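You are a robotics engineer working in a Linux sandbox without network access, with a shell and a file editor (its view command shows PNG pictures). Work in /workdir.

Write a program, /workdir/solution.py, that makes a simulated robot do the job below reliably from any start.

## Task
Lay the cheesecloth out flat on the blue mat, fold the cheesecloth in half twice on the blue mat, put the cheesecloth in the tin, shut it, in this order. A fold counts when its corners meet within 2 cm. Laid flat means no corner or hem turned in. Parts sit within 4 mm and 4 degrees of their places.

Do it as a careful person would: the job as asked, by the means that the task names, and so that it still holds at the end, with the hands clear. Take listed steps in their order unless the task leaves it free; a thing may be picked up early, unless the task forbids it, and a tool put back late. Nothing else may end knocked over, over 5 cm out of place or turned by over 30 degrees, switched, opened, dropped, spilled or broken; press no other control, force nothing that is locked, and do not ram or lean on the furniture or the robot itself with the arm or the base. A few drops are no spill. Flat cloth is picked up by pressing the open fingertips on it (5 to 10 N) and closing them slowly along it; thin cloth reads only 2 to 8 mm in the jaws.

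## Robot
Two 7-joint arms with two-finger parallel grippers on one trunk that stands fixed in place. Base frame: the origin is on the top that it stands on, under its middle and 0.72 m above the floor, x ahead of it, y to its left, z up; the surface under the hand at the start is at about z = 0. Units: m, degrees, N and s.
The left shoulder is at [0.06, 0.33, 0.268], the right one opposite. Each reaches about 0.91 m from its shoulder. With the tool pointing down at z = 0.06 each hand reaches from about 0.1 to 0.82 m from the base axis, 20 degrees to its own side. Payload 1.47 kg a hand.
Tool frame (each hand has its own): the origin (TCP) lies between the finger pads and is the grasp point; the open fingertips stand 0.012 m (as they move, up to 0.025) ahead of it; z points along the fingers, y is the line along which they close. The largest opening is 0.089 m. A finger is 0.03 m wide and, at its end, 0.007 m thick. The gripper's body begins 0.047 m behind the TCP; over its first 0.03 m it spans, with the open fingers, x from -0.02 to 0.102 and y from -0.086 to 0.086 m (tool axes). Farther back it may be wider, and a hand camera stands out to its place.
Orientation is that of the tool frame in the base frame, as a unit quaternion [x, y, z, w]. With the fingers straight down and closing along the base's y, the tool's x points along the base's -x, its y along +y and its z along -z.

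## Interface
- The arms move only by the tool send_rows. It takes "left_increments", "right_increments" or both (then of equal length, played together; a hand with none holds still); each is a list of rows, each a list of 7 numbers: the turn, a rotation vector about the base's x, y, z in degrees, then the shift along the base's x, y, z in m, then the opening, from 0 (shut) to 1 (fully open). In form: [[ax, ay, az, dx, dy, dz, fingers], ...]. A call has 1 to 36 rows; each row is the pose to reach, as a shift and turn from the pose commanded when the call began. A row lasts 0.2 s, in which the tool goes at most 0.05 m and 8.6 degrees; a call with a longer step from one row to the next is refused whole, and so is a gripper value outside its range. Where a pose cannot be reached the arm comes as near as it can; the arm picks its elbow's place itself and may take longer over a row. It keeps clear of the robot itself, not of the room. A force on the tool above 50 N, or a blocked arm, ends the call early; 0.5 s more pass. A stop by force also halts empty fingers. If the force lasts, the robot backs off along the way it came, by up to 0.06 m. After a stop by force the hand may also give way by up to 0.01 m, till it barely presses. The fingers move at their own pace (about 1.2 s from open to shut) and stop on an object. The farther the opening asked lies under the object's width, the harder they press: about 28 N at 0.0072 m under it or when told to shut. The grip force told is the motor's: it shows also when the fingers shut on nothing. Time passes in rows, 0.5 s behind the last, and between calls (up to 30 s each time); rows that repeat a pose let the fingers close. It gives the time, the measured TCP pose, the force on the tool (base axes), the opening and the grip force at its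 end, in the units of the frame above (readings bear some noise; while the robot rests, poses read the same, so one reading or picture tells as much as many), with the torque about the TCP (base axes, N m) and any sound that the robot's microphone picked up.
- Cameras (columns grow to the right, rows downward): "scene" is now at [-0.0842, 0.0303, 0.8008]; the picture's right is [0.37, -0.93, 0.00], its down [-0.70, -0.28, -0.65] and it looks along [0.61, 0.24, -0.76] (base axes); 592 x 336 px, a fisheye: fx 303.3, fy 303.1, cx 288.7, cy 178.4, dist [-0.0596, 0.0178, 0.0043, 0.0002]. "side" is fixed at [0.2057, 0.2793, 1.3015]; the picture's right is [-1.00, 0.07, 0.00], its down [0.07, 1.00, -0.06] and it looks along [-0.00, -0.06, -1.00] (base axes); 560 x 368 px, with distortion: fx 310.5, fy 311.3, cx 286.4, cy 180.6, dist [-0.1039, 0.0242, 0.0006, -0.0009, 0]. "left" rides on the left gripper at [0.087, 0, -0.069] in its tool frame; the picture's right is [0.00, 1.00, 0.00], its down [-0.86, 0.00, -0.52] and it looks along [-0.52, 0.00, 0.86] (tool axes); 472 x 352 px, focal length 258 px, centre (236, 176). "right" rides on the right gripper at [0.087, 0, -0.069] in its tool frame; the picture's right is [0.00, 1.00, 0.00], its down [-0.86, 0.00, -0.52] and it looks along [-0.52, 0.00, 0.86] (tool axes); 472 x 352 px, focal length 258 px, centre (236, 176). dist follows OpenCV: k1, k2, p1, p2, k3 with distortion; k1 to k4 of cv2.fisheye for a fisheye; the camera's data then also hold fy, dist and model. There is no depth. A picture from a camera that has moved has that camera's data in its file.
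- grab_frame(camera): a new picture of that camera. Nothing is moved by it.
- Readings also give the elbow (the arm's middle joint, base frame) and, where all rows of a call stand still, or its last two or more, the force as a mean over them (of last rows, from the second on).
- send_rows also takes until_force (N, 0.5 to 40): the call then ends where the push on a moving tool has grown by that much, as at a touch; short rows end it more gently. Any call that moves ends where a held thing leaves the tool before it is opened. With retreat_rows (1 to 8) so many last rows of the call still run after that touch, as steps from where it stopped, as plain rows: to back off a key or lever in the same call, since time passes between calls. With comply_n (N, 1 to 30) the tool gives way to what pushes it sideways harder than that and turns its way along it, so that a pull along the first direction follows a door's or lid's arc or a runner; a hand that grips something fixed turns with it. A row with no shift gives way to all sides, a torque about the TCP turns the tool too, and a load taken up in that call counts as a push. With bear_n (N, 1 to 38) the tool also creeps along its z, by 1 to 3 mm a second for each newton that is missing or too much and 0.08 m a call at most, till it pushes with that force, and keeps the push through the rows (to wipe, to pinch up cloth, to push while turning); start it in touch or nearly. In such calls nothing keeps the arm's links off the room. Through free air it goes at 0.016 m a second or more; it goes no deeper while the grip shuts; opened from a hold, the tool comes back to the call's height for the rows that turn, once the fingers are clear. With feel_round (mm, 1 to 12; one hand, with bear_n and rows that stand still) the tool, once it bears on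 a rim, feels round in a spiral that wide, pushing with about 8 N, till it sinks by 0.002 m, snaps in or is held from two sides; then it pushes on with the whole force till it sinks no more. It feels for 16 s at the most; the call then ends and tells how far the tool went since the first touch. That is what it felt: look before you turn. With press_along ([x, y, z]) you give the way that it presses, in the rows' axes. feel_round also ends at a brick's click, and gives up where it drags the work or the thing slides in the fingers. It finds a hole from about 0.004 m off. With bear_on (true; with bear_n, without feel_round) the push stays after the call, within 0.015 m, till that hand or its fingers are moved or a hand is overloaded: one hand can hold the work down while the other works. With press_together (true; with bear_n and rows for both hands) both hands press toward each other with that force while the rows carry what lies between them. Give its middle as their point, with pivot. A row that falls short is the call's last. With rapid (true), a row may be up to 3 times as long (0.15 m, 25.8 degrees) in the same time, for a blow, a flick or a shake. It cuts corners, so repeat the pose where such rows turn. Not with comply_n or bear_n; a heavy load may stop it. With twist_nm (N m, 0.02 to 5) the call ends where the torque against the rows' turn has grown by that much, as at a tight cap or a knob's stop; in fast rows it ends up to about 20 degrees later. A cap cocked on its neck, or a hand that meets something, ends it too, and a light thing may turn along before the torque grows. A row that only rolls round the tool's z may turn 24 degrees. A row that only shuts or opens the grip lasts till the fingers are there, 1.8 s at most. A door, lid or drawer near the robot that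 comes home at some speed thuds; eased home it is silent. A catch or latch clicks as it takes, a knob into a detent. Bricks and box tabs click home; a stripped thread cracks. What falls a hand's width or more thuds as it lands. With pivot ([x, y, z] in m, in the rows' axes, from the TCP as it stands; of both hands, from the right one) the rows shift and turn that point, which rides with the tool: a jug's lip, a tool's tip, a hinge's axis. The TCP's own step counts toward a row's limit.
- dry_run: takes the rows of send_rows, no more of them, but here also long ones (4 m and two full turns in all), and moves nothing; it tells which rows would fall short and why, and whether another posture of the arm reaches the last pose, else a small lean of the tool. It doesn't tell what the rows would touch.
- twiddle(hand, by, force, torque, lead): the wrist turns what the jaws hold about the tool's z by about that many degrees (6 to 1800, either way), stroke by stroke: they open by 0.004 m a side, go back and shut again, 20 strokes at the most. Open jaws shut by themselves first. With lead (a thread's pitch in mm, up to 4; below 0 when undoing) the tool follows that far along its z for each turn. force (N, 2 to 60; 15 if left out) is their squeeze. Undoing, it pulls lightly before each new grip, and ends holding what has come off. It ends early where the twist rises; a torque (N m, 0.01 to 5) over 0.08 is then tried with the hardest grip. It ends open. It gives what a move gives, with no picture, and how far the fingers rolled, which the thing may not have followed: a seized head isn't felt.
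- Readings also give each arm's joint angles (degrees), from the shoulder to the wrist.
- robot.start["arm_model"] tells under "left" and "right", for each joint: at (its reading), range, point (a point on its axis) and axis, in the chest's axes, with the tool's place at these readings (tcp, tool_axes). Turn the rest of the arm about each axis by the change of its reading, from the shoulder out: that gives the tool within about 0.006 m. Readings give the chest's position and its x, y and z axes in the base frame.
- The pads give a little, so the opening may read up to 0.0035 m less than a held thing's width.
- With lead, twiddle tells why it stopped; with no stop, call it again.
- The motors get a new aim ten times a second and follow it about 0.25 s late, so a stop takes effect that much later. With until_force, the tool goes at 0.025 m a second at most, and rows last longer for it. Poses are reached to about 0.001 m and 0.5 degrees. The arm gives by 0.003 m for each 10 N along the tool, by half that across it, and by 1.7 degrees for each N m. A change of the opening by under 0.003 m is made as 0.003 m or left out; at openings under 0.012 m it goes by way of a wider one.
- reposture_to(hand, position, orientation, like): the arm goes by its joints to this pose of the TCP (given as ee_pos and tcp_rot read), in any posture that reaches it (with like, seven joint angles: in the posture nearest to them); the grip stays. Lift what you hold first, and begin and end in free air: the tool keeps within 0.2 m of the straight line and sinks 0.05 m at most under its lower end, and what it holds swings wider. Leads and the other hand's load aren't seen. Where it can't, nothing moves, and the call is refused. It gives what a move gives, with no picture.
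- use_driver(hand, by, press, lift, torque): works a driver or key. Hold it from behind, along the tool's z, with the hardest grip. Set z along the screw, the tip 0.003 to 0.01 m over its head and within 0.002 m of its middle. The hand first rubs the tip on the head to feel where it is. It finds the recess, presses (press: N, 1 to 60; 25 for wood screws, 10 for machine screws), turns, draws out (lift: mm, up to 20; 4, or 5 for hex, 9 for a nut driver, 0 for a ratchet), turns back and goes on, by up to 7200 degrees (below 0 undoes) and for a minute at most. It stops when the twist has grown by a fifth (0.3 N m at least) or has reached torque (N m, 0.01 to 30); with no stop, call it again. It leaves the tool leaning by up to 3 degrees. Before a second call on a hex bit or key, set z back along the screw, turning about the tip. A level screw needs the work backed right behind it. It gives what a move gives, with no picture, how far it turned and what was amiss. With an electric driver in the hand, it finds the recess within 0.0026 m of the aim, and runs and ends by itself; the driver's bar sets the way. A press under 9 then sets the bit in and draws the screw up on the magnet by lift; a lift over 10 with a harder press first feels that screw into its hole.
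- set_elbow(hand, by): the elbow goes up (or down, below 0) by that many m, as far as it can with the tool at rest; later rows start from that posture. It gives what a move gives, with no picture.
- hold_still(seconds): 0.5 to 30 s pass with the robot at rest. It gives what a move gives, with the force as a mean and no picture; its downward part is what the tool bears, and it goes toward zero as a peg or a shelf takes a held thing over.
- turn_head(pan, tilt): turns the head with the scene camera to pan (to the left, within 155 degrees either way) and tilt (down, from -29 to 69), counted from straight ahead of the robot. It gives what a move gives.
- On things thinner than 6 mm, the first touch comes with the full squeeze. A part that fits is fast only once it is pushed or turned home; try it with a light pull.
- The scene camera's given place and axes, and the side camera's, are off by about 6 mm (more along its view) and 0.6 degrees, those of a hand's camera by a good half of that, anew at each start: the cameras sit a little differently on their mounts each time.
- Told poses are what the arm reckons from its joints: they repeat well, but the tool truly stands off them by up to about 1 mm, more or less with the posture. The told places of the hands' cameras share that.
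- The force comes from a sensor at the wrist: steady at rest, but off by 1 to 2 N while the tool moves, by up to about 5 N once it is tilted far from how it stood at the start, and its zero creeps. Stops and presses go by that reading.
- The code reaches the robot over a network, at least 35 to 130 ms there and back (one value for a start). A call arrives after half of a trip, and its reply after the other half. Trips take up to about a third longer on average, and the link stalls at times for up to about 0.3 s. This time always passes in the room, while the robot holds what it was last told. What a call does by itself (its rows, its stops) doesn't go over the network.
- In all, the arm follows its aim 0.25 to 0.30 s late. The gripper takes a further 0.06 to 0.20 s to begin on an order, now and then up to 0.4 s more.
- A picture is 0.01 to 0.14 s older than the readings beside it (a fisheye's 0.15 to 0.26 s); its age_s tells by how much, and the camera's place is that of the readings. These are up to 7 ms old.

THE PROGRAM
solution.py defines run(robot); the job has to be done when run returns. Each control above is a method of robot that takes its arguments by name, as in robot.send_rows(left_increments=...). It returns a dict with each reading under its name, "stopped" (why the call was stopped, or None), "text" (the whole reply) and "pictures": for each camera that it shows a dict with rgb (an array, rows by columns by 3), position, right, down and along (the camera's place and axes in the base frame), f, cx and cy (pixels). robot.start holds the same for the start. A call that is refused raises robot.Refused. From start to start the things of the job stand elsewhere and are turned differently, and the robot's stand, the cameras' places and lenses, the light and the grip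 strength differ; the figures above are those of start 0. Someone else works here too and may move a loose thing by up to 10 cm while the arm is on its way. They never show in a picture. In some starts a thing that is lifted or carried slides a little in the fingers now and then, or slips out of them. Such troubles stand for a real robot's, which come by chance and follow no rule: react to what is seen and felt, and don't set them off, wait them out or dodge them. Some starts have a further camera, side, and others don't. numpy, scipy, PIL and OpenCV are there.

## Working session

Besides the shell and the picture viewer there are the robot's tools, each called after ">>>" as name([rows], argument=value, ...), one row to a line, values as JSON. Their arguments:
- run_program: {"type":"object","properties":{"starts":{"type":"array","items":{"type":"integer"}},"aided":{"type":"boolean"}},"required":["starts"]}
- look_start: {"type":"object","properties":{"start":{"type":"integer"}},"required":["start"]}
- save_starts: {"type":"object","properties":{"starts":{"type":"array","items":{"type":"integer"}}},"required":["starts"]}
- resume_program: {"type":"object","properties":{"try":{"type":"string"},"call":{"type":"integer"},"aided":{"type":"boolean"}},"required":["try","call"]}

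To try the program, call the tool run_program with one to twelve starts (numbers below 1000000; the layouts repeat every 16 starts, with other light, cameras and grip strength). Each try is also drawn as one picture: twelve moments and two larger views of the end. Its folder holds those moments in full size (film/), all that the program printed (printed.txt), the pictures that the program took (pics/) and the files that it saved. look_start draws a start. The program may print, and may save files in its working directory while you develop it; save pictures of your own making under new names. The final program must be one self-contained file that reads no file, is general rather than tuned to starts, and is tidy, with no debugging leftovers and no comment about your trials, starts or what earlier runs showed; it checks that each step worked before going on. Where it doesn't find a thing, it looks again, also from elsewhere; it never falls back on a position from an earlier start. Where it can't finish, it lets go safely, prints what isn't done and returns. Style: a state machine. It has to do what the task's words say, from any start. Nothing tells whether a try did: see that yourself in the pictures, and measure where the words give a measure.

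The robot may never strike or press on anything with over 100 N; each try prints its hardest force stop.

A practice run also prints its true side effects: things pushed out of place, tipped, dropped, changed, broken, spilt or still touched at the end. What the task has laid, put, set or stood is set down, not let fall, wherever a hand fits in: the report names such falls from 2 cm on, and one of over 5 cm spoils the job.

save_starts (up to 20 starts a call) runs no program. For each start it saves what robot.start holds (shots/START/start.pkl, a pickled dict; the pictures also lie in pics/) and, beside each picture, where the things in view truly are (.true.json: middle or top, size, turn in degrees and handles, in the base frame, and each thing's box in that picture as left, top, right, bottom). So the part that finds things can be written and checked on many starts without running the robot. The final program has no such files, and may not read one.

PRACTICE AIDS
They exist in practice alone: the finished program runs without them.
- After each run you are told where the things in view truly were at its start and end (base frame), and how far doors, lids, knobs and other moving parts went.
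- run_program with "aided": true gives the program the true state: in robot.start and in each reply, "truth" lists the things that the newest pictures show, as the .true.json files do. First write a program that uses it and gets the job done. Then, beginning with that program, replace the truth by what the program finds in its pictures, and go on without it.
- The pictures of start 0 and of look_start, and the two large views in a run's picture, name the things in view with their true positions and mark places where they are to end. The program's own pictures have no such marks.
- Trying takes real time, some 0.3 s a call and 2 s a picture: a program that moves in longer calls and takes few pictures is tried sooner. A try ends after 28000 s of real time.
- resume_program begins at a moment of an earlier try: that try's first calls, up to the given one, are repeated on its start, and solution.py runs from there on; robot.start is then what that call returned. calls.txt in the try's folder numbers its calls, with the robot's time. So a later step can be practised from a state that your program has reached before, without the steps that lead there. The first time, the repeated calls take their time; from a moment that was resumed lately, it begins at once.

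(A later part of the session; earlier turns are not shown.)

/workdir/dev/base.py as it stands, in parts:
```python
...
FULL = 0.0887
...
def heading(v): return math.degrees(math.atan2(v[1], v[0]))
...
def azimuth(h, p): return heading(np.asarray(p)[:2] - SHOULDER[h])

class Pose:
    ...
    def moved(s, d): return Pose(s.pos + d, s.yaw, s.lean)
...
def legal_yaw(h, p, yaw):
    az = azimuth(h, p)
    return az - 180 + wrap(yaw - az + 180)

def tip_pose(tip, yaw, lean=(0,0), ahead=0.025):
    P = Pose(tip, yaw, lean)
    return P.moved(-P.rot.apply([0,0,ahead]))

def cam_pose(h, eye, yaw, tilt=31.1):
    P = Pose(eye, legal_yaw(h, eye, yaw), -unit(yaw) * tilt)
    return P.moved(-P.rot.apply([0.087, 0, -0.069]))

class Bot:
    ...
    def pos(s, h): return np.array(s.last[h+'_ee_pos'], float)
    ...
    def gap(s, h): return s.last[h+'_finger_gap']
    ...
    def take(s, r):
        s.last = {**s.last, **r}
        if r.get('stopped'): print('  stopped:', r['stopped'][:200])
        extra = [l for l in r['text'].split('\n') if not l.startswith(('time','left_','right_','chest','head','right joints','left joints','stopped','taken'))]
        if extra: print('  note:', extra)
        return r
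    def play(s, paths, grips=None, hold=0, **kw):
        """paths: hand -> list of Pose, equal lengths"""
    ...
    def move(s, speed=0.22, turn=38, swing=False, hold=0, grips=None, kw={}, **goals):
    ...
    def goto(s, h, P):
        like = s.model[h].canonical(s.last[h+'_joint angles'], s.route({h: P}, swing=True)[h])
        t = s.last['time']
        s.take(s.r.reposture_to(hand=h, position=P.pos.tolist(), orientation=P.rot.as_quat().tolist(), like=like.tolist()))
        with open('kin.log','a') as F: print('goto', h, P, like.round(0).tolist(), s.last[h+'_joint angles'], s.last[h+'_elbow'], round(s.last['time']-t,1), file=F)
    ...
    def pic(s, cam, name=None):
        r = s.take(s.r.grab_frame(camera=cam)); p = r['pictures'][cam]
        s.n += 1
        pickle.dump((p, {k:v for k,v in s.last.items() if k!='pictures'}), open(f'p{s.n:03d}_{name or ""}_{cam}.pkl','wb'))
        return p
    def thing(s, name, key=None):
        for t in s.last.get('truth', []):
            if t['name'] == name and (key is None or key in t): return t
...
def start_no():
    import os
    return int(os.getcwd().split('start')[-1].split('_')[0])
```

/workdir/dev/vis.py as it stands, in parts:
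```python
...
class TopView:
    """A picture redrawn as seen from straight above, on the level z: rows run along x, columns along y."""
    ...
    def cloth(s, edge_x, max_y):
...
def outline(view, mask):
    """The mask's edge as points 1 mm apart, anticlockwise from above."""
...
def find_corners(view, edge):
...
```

```bash
cd /workdir; cat dev/kin.py; cat dev/vis.py; cat dev/e5.py; cat dev/draw.py dev/t2.py dev/mont.py
```

```text
class ArmModel:
    """Joint-space follower of tool paths, to foresee where the elbow and wrist go."""
    def __init__(s, model, chest):
        s.q0 = np.radians(model['at']); s.range = np.radians(model['range'])
        s.points = np.array(model['point']) + chest; s.axes = np.array(model['axis'])
        s.axes /= np.linalg.norm(s.axes, axis=1)[:, None]
        s.tcp = np.array(model['tcp']) + chest; s.tool = np.array(model['tool_axes']).T
    def forward(s, q):
        R = np.eye(3); t = np.zeros(3); pts = []; axs = []
        for p, a, d in zip(s.points, s.axes, q - s.q0):
            pts.append(R @ p + t); axs.append(R @ a)
            K = np.array([[0, -a[2], a[1]], [a[2], 0, -a[0]], [-a[1], a[0], 0]])
            Q = np.eye(3) + math.sin(d) * K + (1 - math.cos(d)) * K @ K
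            t = t + R @ (p - Q @ p); R = R @ Q
        return R @ s.tcp + t, R @ s.tool, np.array(pts), np.array(axs)
    def solve(s, q, pose, steps=4):
        goal = pose.rot.as_matrix()
        for _ in range(steps):
            p, R, pts, axs = s.forward(q)
            err = np.r_[pose.pos - p, 0.3 * cv2.Rodrigues(goal @ R.T)[0].ravel()]
            J = np.vstack([np.cross(axs, p - pts).T, 0.3 * axs.T])
            q = q + J.T @ np.linalg.solve(J @ J.T + 1e-5 * np.eye(6), err)
        return q
    def follow(s, joints, path):
        q = np.radians(joints); out = []
        for pose in path:
            q = s.solve(q, pose); out.append((np.degrees(q), s.forward(q)[2]))
        return out
    def upright(s, q, pose):
        """Slide along the arm's free motion till the third joint is near zero."""
        for _ in range(60):
            p, R, pts, axs = s.forward(q)
            J = np.vstack([np.cross(axs, p - pts).T, 0.3 * axs.T])
            n = np.linalg.svd(J)[2][-1]
            if abs(q[2]) < 0.02 or abs(n[2]) < 0.05: break
            q = s.solve(q - n * np.clip(q[2] / n[2], -0.15, 0.15), pose, 2)
        return q
    def canonical(s, joints, path):
        q = np.radians(joints)
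        for pose in path: q = s.upright(s.solve(q, pose), pose)
        return np.degrees(s.solve(q, path[-1]))

from scipy import ndimage

def project(cam, pts):
    d = np.asarray(pts, float) - cam['position']
    x, y, z = d @ cam['right'], d @ cam['down'], np.maximum(d @ cam['along'], 1e-6)
    a, b = x / z, y / z
    if cam.get('model') == 'fisheye':
        r = np.hypot(a, b) + 1e-12; t = np.arctan(r); k = cam['dist']
        g = t * (1 + k[0] * t**2 + k[1] * t**4 + k[2] * t**6 + k[3] * t**8) / r
        a, b = a * g, b * g
    return np.stack([cam['cx'] - 0.5 + cam['f'] * a, cam['cy'] - 0.5 + cam.get('fy', cam['f']) * b], -1)

def blueness(rgb):
    logs = np.log(cv2.GaussianBlur(rgb.astype(np.float32), (0, 0), 0.7) + 4)
    return logs[..., 2] - 0.5 * (logs[..., 0] + logs[..., 1])

def disc(r): return cv2.getStructuringElement(cv2.MORPH_ELLIPSE, (2 * r + 1, 2 * r + 1))

class TopView:
    """A picture redrawn as seen from straight above, on the level z: rows run along x, columns along y."""
    STEP = 0.001
    def __init__(s, cam, z, xr=(-0.05, 0.62), yr=(-0.45, 0.56), hand=True):
        s.cam, s.z, s.origin = cam, z, np.array([xr[0], yr[0]])
        s.x, s.y = np.meshgrid(np.arange(*xr, s.STEP), np.arange(*yr, s.STEP), indexing='ij')
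        s.map = project(cam, np.stack([s.x, s.y, np.full_like(s.x, z)], -1)).astype(np.float32)
        rgb = cam['rgb']; grey = cv2.GaussianBlur(rgb.astype(np.float32).mean(2), (0, 0), 0.7); blue = blueness(rgb)
        free = np.zeros(grey.shape, np.uint8); free[2:-2, 2:-2] = 1
        if hand:
            dark = (rgb.max(2) < 0.42 * np.percentile(rgb.max(2), 75)).astype(np.uint8); dark[:205] = 0
            lab, _ = ndimage.label(cv2.morphologyEx(dark, cv2.MORPH_OPEN, disc(2)))
            free[cv2.dilate(np.isin(lab, np.setdiff1d(lab[-12:], [0])).astype(np.uint8), disc(4)) > 0] = 0
        ring = np.array([unit(a) for a in range(0, 360, 20)])
        for xy, parts in ((SHOULDER['left'], FOOT), (SHOULDER['right'], FOOT), (np.array([-0.01, 0]), ((0.075, 0, 0.12),))):
            for r, z0, z1 in parts:
                pts = np.array([[*(xy + r * d), h] for d in ring for h in (z0, z1)])
                pts = pts[(pts - cam['position']) @ cam['along'] > 0.02]
                if len(pts) > 2: cv2.fillConvexPoly(free, cv2.convexHull(np.round(project(cam, pts)).astype(np.int32)), 0)
        s.rgb, s.grey, s.blue = s.warp(rgb), s.warp(grey), s.warp(blue)
        s.seen = s.warp(free.astype(np.float32)) > 0.99
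        vals = s.blue[s.seen]; low = np.percentile(vals, 3)
        s.wood = np.median(vals[vals < low + 0.11]); s.blue = s.blue - s.wood
    def warp(s, img): return cv2.remap(img, s.map[..., 0], s.map[..., 1], cv2.INTER_LINEAR)
    def xy(s, cr): return s.origin + np.asarray(cr, float)[..., ::-1] * s.STEP
    def px(s, xy): return ((np.asarray(xy) - s.origin) / s.STEP)[..., ::-1]
    def cloth(s, edge_x, max_y):
        b = s.blue; ok = s.seen & (s.x < edge_x) & (s.y < max_y)
        core = cv2.morphologyEx(((b > 0.11) & (b < 0.30) & ok).astype(np.uint8), cv2.MORPH_OPEN, disc(4))
        lab, n = ndimage.label(core)
        if not n: return None
        sizes = np.bincount(lab.ravel())[1:]
        core = (lab == 1 + sizes.argmax()).astype(np.uint8)
        loose = cv2.morphologyEx(((b > 0.10) & (b < 0.5) & ok).astype(np.uint8), cv2.MORPH_OPEN, disc(2))
        lab, n = ndimage.label(loose & cv2.dilate(core, disc(12)))
        return ndimage.binary_fill_holes(lab == np.bincount(lab[core > 0]).argmax())

FOOT = ((0.064, 0, 0.012), (0.05, 0, 0.2))

def outline(view, mask):
    """The mask's edge as points 1 mm apart, anticlockwise from above."""
    c = max(cv2.findContours(mask.astype(np.uint8), cv2.RETR_EXTERNAL, cv2.CHAIN_APPROX_NONE)[0], key=len)[:, 0]
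    p = ndimage.gaussian_filter1d(view.xy(c), 1.2, axis=0, mode='wrap')
    if np.sum(p[:, 0] * np.roll(p[:, 1], -1) - p[:, 1] * np.roll(p[:, 0], -1)) < 0: p = p[::-1]
    p = np.vstack([p, p[:1]]); t = np.r_[0, np.cumsum(np.linalg.norm(np.diff(p, axis=0), axis=1))]
    u = np.arange(0, t[-1], 0.001)
    return np.stack([np.interp(u, t, p[:, 0]), np.interp(u, t, p[:, 1])], 1)

def cross(a, b): return a[..., 0] * b[..., 1] - a[..., 1] * b[..., 0]

def fit_line(pts):
    m = pts.mean(0); d = np.linalg.svd(pts - m, full_matrices=False)[2][0]
    if d @ (pts[-1] - pts[0]) < 0: d = -d
    return m, d

def meet(l1, l2):
    return l1[0] + l1[1] * cross(l2[0] - l1[0], l2[1]) / cross(l1[1], l2[1])

class Corner:
    """tip; e1, e2: the hems' directions from the tip (e2 lies anticlockwise of e1); run1, run2: how far they stay straight"""
    def __repr__(s): return f'C({s.tip.round(3).tolist()} ang {s.angle:.0f} out {heading(s.out):.0f} run {s.run1*1e3:.0f},{s.run2*1e3:.0f} blunt {s.blunt*1e3:.1f} sc {s.score:.2f})'

def find_corners(view, edge):
    n = len(edge); a, b = edge - np.roll(edge, 9, 0), np.roll(edge, -9, 0) - edge
    bend = np.degrees(np.arctan2(cross(a, b), (a * b).sum(1)))
    hidden = ndimage.distance_transform_edt(view.seen) * view.STEP
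    found = []
    for i in np.flatnonzero((bend > 38) & (bend == ndimage.maximum_filter1d(bend, 19, mode='wrap'))):
        c = Corner(); lines = []; runs = []
        for sign in (1, -1):
            side = edge[(i + sign * np.arange(4, min(420, n // 2))) % n]; k = 10
            while k < len(side):
                m, d = fit_line(side[:k + 2])
                if np.abs(cross(side[:k + 2] - m, d)).max() > 0.0012 + 0.00002 * k: break
                k += 2
            runs.append((k + 4) * 0.001); lines.append(fit_line(side[:min(k, 36)]))
        c.e1, c.e2 = lines[0][1], lines[1][1]; c.run1, c.run2 = runs
        c.angle = math.degrees(math.atan2(cross(c.e1, c.e2), c.e1 @ c.e2))
        if not 25 < c.angle < 140: continue
        c.tip = meet(*lines); c.blunt = np.linalg.norm(edge - c.tip, axis=1).min()
        c.out = -(c.e1 + c.e2) / np.linalg.norm(c.e1 + c.e2)
        col, row = np.round(view.px(edge[i])).astype(int)
        c.clear = hidden[row, col] > 0.006
        c.score = math.exp(-((c.angle - 88) / 18) ** 2) * min(1, min(runs) / 0.035) * math.exp(-(max(0, c.blunt - 0.002) / 0.002) ** 2) * (1 if c.clear else 0.1)
        found.append(c)
    return sorted(found, key=lambda c: -c.score)
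def run(robot):
    t0=time.time()
    b = Bot(robot); n = start_no()
    c=b.cloth(); cen = np.array(c['centre'])[:2]; mat=np.array(b.thing('blue mat')['top']); oc=np.array(c['own_corners'])[:,:2]
    far = mat[0]+0.19
    A=oc[3]; dA=heading(A-cen); B=oc[2]; dB=heading(B-cen)
    b.goto('left',Pose([0.36,0.25,0.25],-180))
    for depth in (0.025,0.03,0.035):
        if b.pinch(opening=0.28,right=(A-depth*unit(dA),0,dA+180,(0,0))): break
        b.release(['right'],0.28,0.03); b.pic('right','miss'); A=np.array(b.cloth()['own_corners'])[3,:2]
    b.pic('right','pinch'); B=np.array(b.cloth()['own_corners'])[2,:2]
    for depth in (0.018,0.025,0.03):
        if b.pinch(opening=0.28,left=(B-depth*unit(dB),0,dB+180,(0,0))): break
        b.release(['left'],0.28,0.03); b.pic('left','miss'); B=np.array(b.cloth()['own_corners'])[2,:2]
    b.pic('left','pinch'); b.say('pinched')
    b.take(robot.turn_head(pan=15,tilt=55))
    b.move(left=b.pose('left').moved([0,0,0.08]), right=b.pose('right').moved([0,0,0.08]))
    b.move(left=Pose([far-0.12,0.10,0.25],-135), right=Pose([far-0.08,-0.1,0.25],-225))
    b.move(left=Pose([far-0.05,0.26,0.34],-135), right=Pose([far-0.05,0.02,0.34],-225),hold=3)
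    b.pic('scene','hang'); b.say('hang'); print(b.force('left'),b.force('right'))
    b.move(speed=0.02,kw=dict(until_force=2),left=b.pose('left').moved([0,0.025,0]),right=b.pose('right').moved([0,-0.025,0]))
    print('stretch',b.pos('left'),b.pos('right'),b.force('left'),b.force('right'))
    b.pic('scene','hang'); b.say('hang')
    w=(b.pos('left')[1]-b.pos('right')[1])/2-0.003
    y=mat[1]-0.2+0.16
    def both(x,z,lean=0): return dict(left=tip_pose([x,y+w,z],-150,(-lean,0)), right=tip_pose([x,y-w,z],-210,(-lean,0)))
    def through(*ps,**k): b.move(**{h:[p[h] for p in ps] for h in HANDS},**k)
    through(both(far+0.06,0.31),both(far+0.06,0.24),hold=2)
    through(both(far-0.05,0.13,10),both(far-0.2,0.04,20),both(far-0.28,0.013,25),speed=0.12)
    b.release(HANDS)
    b.move(swing=True,left=Pose([0.4,0.45,0.2],-180),right=cam_pose('right',[far-0.17,0.1,0.42],-90),grips={'left':1,'right':1})
    b.pic('right','laid'); b.say('laid')
    print(time.time()-t0)
def draw(view, edge, corners, truth=None, half=0.26, centre=None):
    im=np.ascontiguousarray(view.rgb[...,::-1]).copy(); im[~view.seen]//=3
    P=lambda p: tuple(np.round(view.px(p)).astype(int))
    for p in edge[::4]: im[P(p)[::-1]]=(0,0,255)
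    for c in corners:
        col=(0,255,0) if c.score>0.5 else (0,200,255) if c.score>0.2 else (255,0,255)
        cv2.line(im,P(c.tip),P(c.tip+c.e1*min(c.run1,0.05)),col,1); cv2.line(im,P(c.tip),P(c.tip+c.e2*min(c.run2,0.05)),col,1)
    for k,t in enumerate(truth or []): cv2.circle(im,P(t[:2]),4,(255,0,0),1)
    cen=edge.mean(0) if centre is None else centre; n=int(half*2000)
    M=np.array([[-1,0,n/2+view.px(cen)[0]],[0,-1,n/2+view.px(cen)[1]]],float)
    im=cv2.warpAffine(im,M,(n,n))
    for c in corners:
        q=M@np.r_[view.px(c.tip+c.out*0.012),1]
        cv2.putText(im,f'{c.score:.2f}/{c.angle:.0f}',(int(q[0])-25,int(q[1])+4),0,0.4,(255,255,255),1)
    return im
def tile(ims,out,cols=4):
    ims=ims+[np.zeros_like(ims[0])]*(-len(ims)%cols)
    cv2.imwrite(out,np.vstack([np.hstack(ims[i:i+cols]) for i in range(0,len(ims),cols)]))
import sys,glob
for f in ('base','kin','vis','draw'): exec(open(f'/workdir/dev/{f}.py').read())
ims=[]
for f in sys.argv[2:]:
    p,r=pickle.load(open(f,'rb')); T={t['name']:t for t in r['truth']}
    st=int(f.split('start')[1].split('/')[0].split('_')[0])%16
    import json; mat=[t for t in json.load(open(f'/workdir/shots/{st}/pics/000_scene.true.json'))['things'] if t['name']=='blue mat'][0]['top']
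    t=time.time(); v=TopView(p,0.003); m=v.cloth(mat[0]+0.215,mat[1]+0.225); e=outline(v,m); cs=find_corners(v,e)
    im=draw(v,e,cs,T['cheesecloth']['own_corners'],float(sys.argv[1])); cv2.putText(im,f[5:].replace('start',''),(3,12),0,0.4,(0,0,255),1); ims.append(im)
print(time.time()-t)
tile(ims,'pics/a.png',int(2/float(sys.argv[1])/2.05))
import sys, glob, pickle
from PIL import Image, ImageDraw
def mont(files, out, cols=3, scale=1.0):
    ims=[]
    for f in files:
        if f.endswith('.pkl'): im=Image.fromarray(pickle.load(open(f,'rb'))[0]['rgb'])
        else: im=Image.open(f).convert('RGB')
        if scale!=1: im=im.resize((int(im.width*scale),int(im.height*scale)),Image.LANCZOS)
        ImageDraw.Draw(im).text((3,3),'/'.join(f.split('/')[-3:]).replace('runs/','').replace('pics/',''),fill=(255,0,0)); ims.append(im)
    w=max(i.width for i in ims); h=max(i.height for i in ims)
    cols=min(cols,len(ims))
    W=Image.new('RGB',(w*cols,h*((len(ims)+cols-1)//cols)))
    for i,im in enumerate(ims): W.paste(im,((i%cols)*w,(i//cols)*h))
    W.save(out)
if __name__=='__main__':
    mont(sys.argv[4:], sys.argv[1], int(sys.argv[2]), float(sys.argv[3]))
```

View /workdir/start0/pics/000_scene.png

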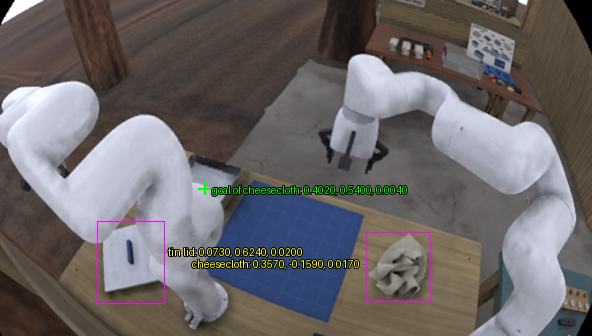

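```bash
cd /workdir; ls runs/006_start0 runs/005_start0 runs/003_start0; cat shots/0/pics/000_scene.true.json | head -120; cat runs/006_start0/printed.txt | cut -c1-400
```

```text
runs/003_start0:
calls.txt
film
film.png
p001_heap_right.pkl
p002_lid_left.pkl
p003_all_scene.pkl
p004_heap_right.pkl
p005_tin_left.pkl
pics
printed.txt
solution.py

runs/005_start0:
calls.txt
film
film.png
kin.log
p001_pinch_left.pkl
pics
printed.txt
solution.py

runs/006_start0:
calls.txt
film
film.png
kin.log
p001_miss_right.pkl
p002_miss_right.pkl
p003_miss_right.pkl
p004_pinch_right.pkl
p005_pinch_left.pkl
p006_hang_scene.pkl
p007_hang_scene.pkl
p008_laid_right.pkl
pics
printed.txt
solution.py
{"time_s": 0.0, "things": [{"name": "cheesecloth", "centre": [0.357, -0.159, 0.017], "corners": [[0.277, -0.201, 0.006], [0.436, -0.227, 0.013], [0.497, -0.163, 0.002], [0.316, -0.063, 0.001]], "top_z": 0.051, "own_corners": [[0.275, -0.187, 0.003], [0.284, -0.099, 0.001], [0.316, -0.063, 0.001], [0.497, -0.163, 0.002]], "lies_open": 0.32, "box": [366, 232, 430, 301]}, {"name": "blue mat", "top": [0.325, 0.2, 0.003], "size": [0.4, 0.38], "yaw": 90.0}, {"name": "tin", "top": [0.402, 0.54, 0.004], "size": [0.208, 0.208], "yaw": 90.0}, {"name": "tin lid", "centre": [0.073, 0.624, 0.02], "size": [0.224, 0.224, 0.04], "yaw": 43.0, "tilt": 0, "foot_top_z": [0.0, 0.04], "box": [97, 221, 164, 303]}]}  pinch {'right': (0.0, [0.4741, -0.1617, 0.0259], [0.0, -0.5, 6.7])} 4.6
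  MISSED right Pose([0.4742, -0.1616, 0.0572],-181.6,[0.5, 0.1]) Pose([0.4719, -0.1627, 0.0518],-181.6,[-0.0, -0.1]) [22.0, 12.7, 0.2, 133.9, -0.3, 33.4, 24.0]
  pinch {'right': (0.0, [0.4738, -0.1599, 0.026], [-0.2, 0.0, 6.6])} 4.4
  MISSED right Pose([0.4742, -0.1597, 0.0568],-181.6,[0.2, 0.2]) Pose([0.4716, -0.1606, 0.0522],-181.7,[0.1, 0.2]) [21.8, 12.6, 0.6, 134.0, 0.0, 33.2, 23.9]
  pinch {'right': (0.0, [0.4729, -0.1614, 0.0259], [-0.1, 0.3, 6.7])} 3.8
  MISSED right Pose([0.4733, -0.1614, 0.0568],-181.7,[0.2, 0.3]) Pose([0.4716, -0.1619, 0.0523],-181.7,[-0.2, 0.1]) [21.5, 12.7, 0.7, 133.8, 0.0, 33.6, 23.8]
  pinch {'left': (0.0072, [0.323, -0.0806, 0.0278], [-0.9, -0.4, 5.7])} 3.6
[41.8] pinched: gaps 7.2 24.9 own [[0.278, -0.186, 0.014], [0.259, -0.103, 0.001], [0.316, -0.066, 0.001], [0.507, -0.162, 0.001]] open 0.33 top 0.05
  MISSED left Pose([0.3231, -0.0806, 0.1078],-66.7,[0.3, -0.0]) Pose([0.3226, -0.0789, 0.1035],-66.7,[0.2, 0.3]) [56.7, 12.9, 0.8, 122.9, -0.7, 44.4, 171.2]
[48.6] hang: gaps 2.3 24.9 own [[0.518, 0.236, 0.003], [0.382, 0.221, 0.061], [0.447, 0.296, 0.255], [0.445, 0.258, 0.127]] open 0.14 top 0.329
[ 0.2 -0.1 -0.4] [ 0.1  0.  -0.1]
stretch [0.4655 0.285  0.34  ] [ 0.465  -0.0057  0.3408] [ 0.1 -0.4 -0.3] [ 0.1 -0.1 -0.1]
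[50.7] hang: gaps 2.3 24.9 own [[0.52, 0.232, 0.002], [0.383, 0.273, 0.061], [0.449, 0.321, 0.255], [0.455, 0.279, 0.127]] open 0.14 top 0.328
[64.0] laid: gaps 88.7 88.7 own [[0.533, 0.28, 0.004], [0.398, 0.329, 0.005], [0.268, 0.304, 0.004], [0.365, 0.275, 0.031]] open 0.33 top 0.041
405.3808083534241
```

```bash
cd /workdir; cat > dev/e6.py <<'EOF'
def best_yaw(h, p, along):
    az = azimuth(h, p)
    return min((legal_yaw(h, p, heading(along) + d) for d in (90, -90)), key=lambda y: abs(y - az + 180))

def run(robot):
    t0=time.time()
    b = Bot(robot); n = start_no(); k=(n//16)%6
    mat=np.array(b.thing('blue mat')['top']); oc=np.array(b.cloth()['own_corners'])[:,:2]
    A=oc[3]
    b.goto('right', cam_pose('right',[A[0]-0.03,A[1],0.27],-180,15))
    for trial in range(5):
        p=b.pic('right',f'look{trial}'); v=TopView(p,0.002); e=outline(v,v.cloth(mat[0]+0.215,mat[1]+0.225)); cs=find_corners(v,e)
        A=np.array(b.cloth()['own_corners'])[3,:2]
        c=min(cs,key=lambda c:np.linalg.norm(c.tip-A))
        u,w=(c.e1,c.e2) if trial%2==0 else (c.e2,c.e1)
        op=[0.45,0.6,0.75,0.6,0.6,0.6][k]; W=op*FULL
        if k<3: ctr=c.tip+u*(W/2+0.006)+w*0.012
        elif k==3: ctr=c.tip+u*(W/2+0.006)+w*0.002
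        elif k==4: ctr=c.tip+u*(W/2-0.008)+w*0.012
        else: u=-c.out; ctr=c.tip+u*(W/2+0.012)
        yaw=best_yaw('right',ctr,u)
        P=tip_pose([*ctr,0.004],yaw)
        b.move(grips={'right':op},right=[P.moved([0,0,0.05])])
        b.move(speed=0.12,right=P)
        t=b.last['time']
        g = [op]*2 + [float(x) for x in np.linspace(op, 0, 9)[1:]] + [0.0]
        b.take(robot.send_rows(bear_n=7,right_increments=[[0]*6+[x] for x in g])); b.grip['right']=0
        g0=b.gap('right'); dt=b.last['time']-t
        b.pic('right',f'pinch{trial}')
        b.move(kw=dict(rapid=False),right=P.moved([0,0,0.06]))
        b.pic('right',f'lift{trial}')
        own=np.array(b.cloth()['own_corners'])[3]
        print(k,trial,c,'err',((c.tip-A)*1e3).round(0),f'gap {g0*1e3:.1f} {b.gap("right")*1e3:.1f} dt {dt:.1f} corner-tcp',((own-b.pos('right'))*1e3).round(0))
        b.move(right=P.moved([0,0,0.002]))
        b.play({'right':[P]*4},{'right':list(np.linspace(0,op+0.1,5)[1:])},hold=1)
        b.move(right=[P.moved([0,0,0.05]),cam_pose('right',[A[0]-0.03,A[1],0.27],-180,15)],grips={'right':[op+0.1]*3+[1]})
    b.pic('right','end')
    print(time.time()-t0)
EOF
cat dev/base.py dev/kin.py dev/vis.py dev/e6.py > solution.py
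```

```text
(no output)
```

>>> run_program(starts=[0,16,32,48,64,80], aided=true)

```text
start 0: the program ran to its end; ended at 105 s after 52 calls; force stops 0; side effects: none; picture: runs/007_start0/film.png
truly, at the start (base frame, m): cheesecloth middle [0.357, -0.159, 0.017], its own corners [[0.275, -0.187, 0.003], [0.284, -0.099, 0.001], [0.316, -0.063, 0.001], [0.497, -0.163, 0.002]], 32% lying open; blue mat top [0.325, 0.2, 0.003], turned 90.0 degrees; tin top [0.402, 0.54, 0.004], turned 90.0 degrees; tin lid middle [0.073, 0.624, 0.02], turned 43.0 degrees
truly, at the end (base frame, m): cheesecloth middle [0.371, -0.161, 0.016], its own corners [[0.283, -0.189, 0.02], [0.261, -0.103, 0.001], [0.332, -0.058, 0.001], [0.529, -0.173, 0.001]], 38% lying open; blue mat top [0.325, 0.2, 0.003], turned 90.0 degrees; tin top [0.402, 0.54, 0.004], turned 90.0 degrees; tin lid middle [0.073, 0.624, 0.02], turned 43.0 degrees
0 0 C([0.493, -0.163] ang 91 out 6 run 110,92 blunt 2.2 sc 0.97) err [-4. -0.] gap 4.3 2.3 dt 10.2 corner-tcp [ 19.   3. -34.]
0 1 C([0.499, -0.163] ang 89 out 1 run 126,104 blunt 2.1 sc 0.99) err [-4. -1.] gap 3.2 2.9 dt 9.3 corner-tcp [ 15. -11. -40.]
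0 2 C([0.505, -0.167] ang 92 out 6 run 126,94 blunt 1.2 sc 0.95) err [-5. -0.] gap 3.2 3.2 dt 9.2 corner-tcp [ 18.   9. -37.]
0 3 C([0.516, -0.171] ang 87 out -2 run 128,94 blunt 2.4 sc 0.95) err [-4. -1.] gap 2.9 2.9 dt 9.1 corner-tcp [ 14. -10. -40.]
0 4 C([0.518, -0.171] ang 90 out 4 run 128,92 blunt 1.4 sc 0.98) err [-3. -0.] gap 3.5 2.3 dt 9.1 corner-tcp [ 15.  11. -40.]
538.9301378726959

start 16: the program ran to its end; ended at 99 s after 52 calls; force stops 0; side effects: none; picture: runs/007_start16/film.png
truly, at the start (base frame, m): cheesecloth middle [0.357, -0.159, 0.017], its own corners [[0.275, -0.187, 0.003], [0.284, -0.099, 0.001], [0.316, -0.063, 0.001], [0.497, -0.163, 0.002]], 32% lying open; blue mat top [0.325, 0.2, 0.003], turned 90.0 degrees; tin top [0.402, 0.54, 0.004], turned 90.0 degrees; tin lid middle [0.073, 0.624, 0.02], turned 43.0 degrees; tin middle [0.402, 0.54, 0.025], turned 90.0 degrees
truly, at the end (base frame, m): cheesecloth middle [0.376, -0.167, 0.016], its own corners [[0.288, -0.203, 0.024], [0.255, -0.113, 0.001], [0.365, -0.057, 0.001], [0.516, -0.176, 0.009]], 38% lying open; blue mat top [0.325, 0.2, 0.003], turned 90.0 degrees; tin top [0.402, 0.54, 0.004], turned 90.0 degrees; tin lid middle [0.073, 0.624, 0.02], turned 43.0 degrees; tin middle [0.402, 0.54, 0.025], turned 90.0 degrees
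1 0 C([0.498, -0.163] ang 90 out 6 run 112,94 blunt 2.3 sc 0.97) err [1. 0.] gap 11.2 11.2 dt 4.5 corner-tcp [ 17.   2. -40.]
1 1 C([0.505, -0.164] ang 89 out 4 run 108,94 blunt 2.4 sc 0.95) err [1. 1.] gap 2.7 2.7 dt 4.9 corner-tcp [ 18.  10. -40.]
1 2 C([0.509, -0.173] ang 77 out 13 run 44,90 blunt 4.1 sc 0.22) err [3. 1.] gap 7.1 2.7 dt 9.3 corner-tcp [  7.   8. -40.]
1 3 C([0.49, -0.156] ang 99 out 29 run 14,22 blunt 2.0 sc 0.27) err [10. 14.] gap 6.8 3.6 dt 9.3 corner-tcp [ -7.  -1. -45.]
1 4 C([0.361, -0.046] ang 97 out 85 run 30,32 blunt 0.6 sc 0.67) err [-154.  136.] gap 2.4 2.4 dt 4.9 corner-tcp [ 173. -101.  -77.]
534.5302674770355

start 32: the program ran to its end; ended at 88 s after 52 calls; force stops 0; side effects: none; picture: runs/007_start32/film.png
truly, at the start (base frame, m): cheesecloth middle [0.357, -0.159, 0.017], its own corners [[0.275, -0.187, 0.003], [0.284, -0.099, 0.001], [0.316, -0.063, 0.001], [0.497, -0.163, 0.002]], 32% lying open; blue mat top [0.325, 0.2, 0.003], turned 90.0 degrees; tin top [0.402, 0.54, 0.004], turned 90.0 degrees; tin lid middle [0.073, 0.624, 0.02], turned 43.0 degrees
truly, at the end (base frame, m): cheesecloth middle [0.381, -0.155, 0.016], its own corners [[0.289, -0.203, 0.027], [0.256, -0.112, 0.001], [0.373, -0.033, 0.001], [0.519, -0.138, 0.006]], 37% lying open; blue mat top [0.325, 0.2, 0.003], turned 90.0 degrees; tin top [0.402, 0.54, 0.004], turned 90.0 degrees; tin lid middle [0.073, 0.624, 0.02], turned 43.0 degrees
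2 0 C([0.498, -0.162] ang 90 out 6 run 108,92 blunt 2.3 sc 0.97) err [1. 1.] gap 11.3 11.3 dt 5.1 corner-tcp [ 16.  -2. -37.]
2 1 C([0.501, -0.156] ang 89 out 5 run 110,94 blunt 2.5 sc 0.93) err [1. 0.] gap 11.3 11.3 dt 4.8 corner-tcp [ 14.  -6. -42.]
2 2 C([0.506, -0.177] ang 89 out 3 run 132,90 blunt 0.6 sc 1.00) err [0. 1.] gap 3.2 3.2 dt 5.5 corner-tcp [ 13.   3. -38.]
2 3 C([0.505, -0.149] ang 86 out 11 run 52,38 blunt 2.3 sc 0.97) err [0. 2.] gap 7.5 2.9 dt 9.2 corner-tcp [ 18.  -2. -38.]
2 4 C([0.513, -0.173] ang 114 out 3 run 54,26 blunt 1.2 sc 0.10) err [ 5. -6.] gap 4.1 4.1 dt 4.9 corner-tcp [ 16.  11. -18.]
456.05508828163147

start 48: the program ran to its end; ended at 87 s after 52 calls; force stops 0; side effects: none; picture: runs/007_start48/film.png
truly, at the start (base frame, m): cheesecloth middle [0.357, -0.159, 0.017], its own corners [[0.275, -0.187, 0.003], [0.284, -0.099, 0.001], [0.316, -0.063, 0.001], [0.497, -0.163, 0.002]], 32% lying open; blue mat top [0.325, 0.2, 0.003], turned 90.0 degrees; tin top [0.402, 0.54, 0.004], turned 90.0 degrees; tin lid middle [0.073, 0.624, 0.02], turned 43.0 degrees
truly, at the end (base frame, m): cheesecloth middle [0.363, -0.161, 0.016], its own corners [[0.281, -0.193, 0.02], [0.257, -0.1, 0.001], [0.31, -0.074, 0.001], [0.471, -0.123, 0.01]], 34% lying open; blue mat top [0.325, 0.2, 0.003], turned 90.0 degrees; tin top [0.402, 0.54, 0.004], turned 90.0 degrees; tin lid middle [0.073, 0.624, 0.02], turned 43.0 degrees
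3 0 C([0.496, -0.159] ang 90 out 6 run 108,92 blunt 2.2 sc 0.97) err [-1.  4.] gap 2.9 2.9 dt 4.8 corner-tcp [  1.  -3. -39.]
3 1 C([0.496, -0.158] ang 97 out 11 run 50,90 blunt 0.9 sc 0.78) err [-4.  7.] gap 2.9 2.9 dt 5.1 corner-tcp [ 14.   1. -38.]
3 2 C([0.497, -0.167] ang 86 out 18 run 42,84 blunt 2.7 sc 0.87) err [-1.  4.] gap 6.0 2.9 dt 9.2 corner-tcp [  4.  -2. -52.]
3 3 C([0.48, -0.128] ang 101 out 9 run 74,38 blunt 1.2 sc 0.59) err [21. 15.] gap 7.7 3.1 dt 4.6 corner-tcp [-16.  17. -43.]
  MISSED right Pose([0.4617, -0.1543, 0.031],-210.9,[0.0, 0.0]) Pose([0.4637, -0.1535, 0.035],-210.9,[-0.2, 0.2]) [19.8, 14.7, 3.6, 135.0, -1.4, 30.3, 55.4]
3 4 C([0.33, -0.057] ang 93 out 99 run 38,38 blunt 0.9 sc 0.93) err [-147.   73.] gap 1.7 1.7 dt 5.0 corner-tcp [159. -38. -75.]
478.94580936431885

start 64: the program ran to its end; ended at 87 s after 52 calls; force stops 0; side effects: none; picture: runs/007_start64/film.png
truly, at the start (base frame, m): cheesecloth middle [0.357, -0.159, 0.017], its own corners [[0.275, -0.187, 0.003], [0.284, -0.099, 0.001], [0.316, -0.063, 0.001], [0.497, -0.163, 0.002]], 32% lying open; blue mat top [0.325, 0.2, 0.003], turned 90.0 degrees; tin top [0.402, 0.54, 0.004], turned 90.0 degrees; tin lid middle [0.073, 0.624, 0.02], turned 43.0 degrees
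truly, at the end (base frame, m): cheesecloth middle [0.402, -0.156, 0.014], its own corners [[0.321, -0.211, 0.041], [0.263, -0.122, 0.001], [0.363, -0.041, 0.001], [0.552, -0.167, 0.001]], 42% lying open; blue mat top [0.325, 0.2, 0.003], turned 90.0 degrees; tin top [0.402, 0.54, 0.004], turned 90.0 degrees; tin lid middle [0.073, 0.624, 0.02], turned 43.0 degrees
4 0 C([0.496, -0.162] ang 90 out 6 run 108,92 blunt 2.4 sc 0.95) err [-1.  1.] gap 5.2 3.2 dt 4.6 corner-tcp [ -1.  -2. -32.]
4 1 C([0.495, -0.162] ang 99 out 1 run 102,100 blunt 3.0 sc 0.54) err [0. 8.] gap 2.9 2.9 dt 6.0 corner-tcp [11. -8. -8.]
4 2 C([0.52, -0.155] ang 58 out 12 run 32,24 blunt 3.1 sc 0.03) err [1. 6.] gap 3.6 3.6 dt 4.2 corner-tcp [  4.   8. -12.]
4 3 C([0.52, -0.149] ang 69 out 32 run 18,58 blunt 2.4 sc 0.16) err [-0.  4.] gap 6.4 2.3 dt 9.2 corner-tcp [ 19.   7. -30.]
4 4 C([0.531, -0.152] ang 92 out 46 run 22,26 blunt 2.2 sc 0.59) err [0. 1.] gap 3.6 3.6 dt 4.4 corner-tcp [  3.  15. -34.]
466.4283239841461

start 80: the program ran to its end; ended at 107 s after 52 calls; force stops 0; side effects: none; picture: runs/007_start80/film.png
truly, at the start (base frame, m): cheesecloth middle [0.357, -0.159, 0.017], its own corners [[0.275, -0.187, 0.003], [0.284, -0.099, 0.001], [0.316, -0.063, 0.001], [0.497, -0.163, 0.002]], 32% lying open; blue mat top [0.325, 0.2, 0.003], turned 90.0 degrees; tin top [0.402, 0.54, 0.004], turned 90.0 degrees; tin lid middle [0.073, 0.624, 0.02], turned 43.0 degrees
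truly, at the end (base frame, m): cheesecloth middle [0.354, -0.155, 0.014], its own corners [[0.279, -0.199, 0.025], [0.233, -0.119, 0.001], [0.325, -0.045, 0.001], [0.471, -0.151, 0.002]], 36% lying open; blue mat top [0.325, 0.2, 0.003], turned 90.0 degrees; tin top [0.402, 0.54, 0.004], turned 90.0 degrees; tin lid middle [0.073, 0.624, 0.02], turned 43.0 degrees
5 0 C([0.499, -0.166] ang 90 out 6 run 108,90 blunt 2.2 sc 0.98) err [ 2. -3.] gap 2.4 2.4 dt 4.6 corner-tcp [ 12.   4. -37.]
5 1 C([0.492, -0.185] ang 100 out -16 run 62,28 blunt 1.9 sc 0.50) err [ 2. -3.] gap 6.0 2.4 dt 9.4 corner-tcp [  8.   8. -39.]
5 2 C([0.468, -0.132] ang 134 out 15 run 62,30 blunt 0.4 sc 0.00) err [-3. 30.] gap 7.9 2.9 dt 9.0 corner-tcp [ 24.  -7. -79.]
5 3 C([0.473, -0.124] ang 139 out 28 run 74,94 blunt 0.4 sc 0.00) err [-4. 40.] gap 7.2 2.9 dt 9.2 corner-tcp [ 34. -21. -51.]
5 4 C([0.338, -0.047] ang 93 out 85 run 42,30 blunt 1.5 sc 0.80) err [-142.  124.] gap 6.0 3.1 dt 9.2 corner-tcp [137. -64. -84.]
628.9750986099243
```

```bash
cd /workdir; python3 dev/mont.py pics/a.png 4 1.0 runs/007_start0/p00[1-9]*.pkl runs/007_start0/p01[0-2]*.pkl; python3 dev/mont.py pics/b.png 4 1.0 runs/007_start16/p00[1-9]*.pkl runs/007_start16/p01[0-2]*.pkl
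```

```text
(no output)
```

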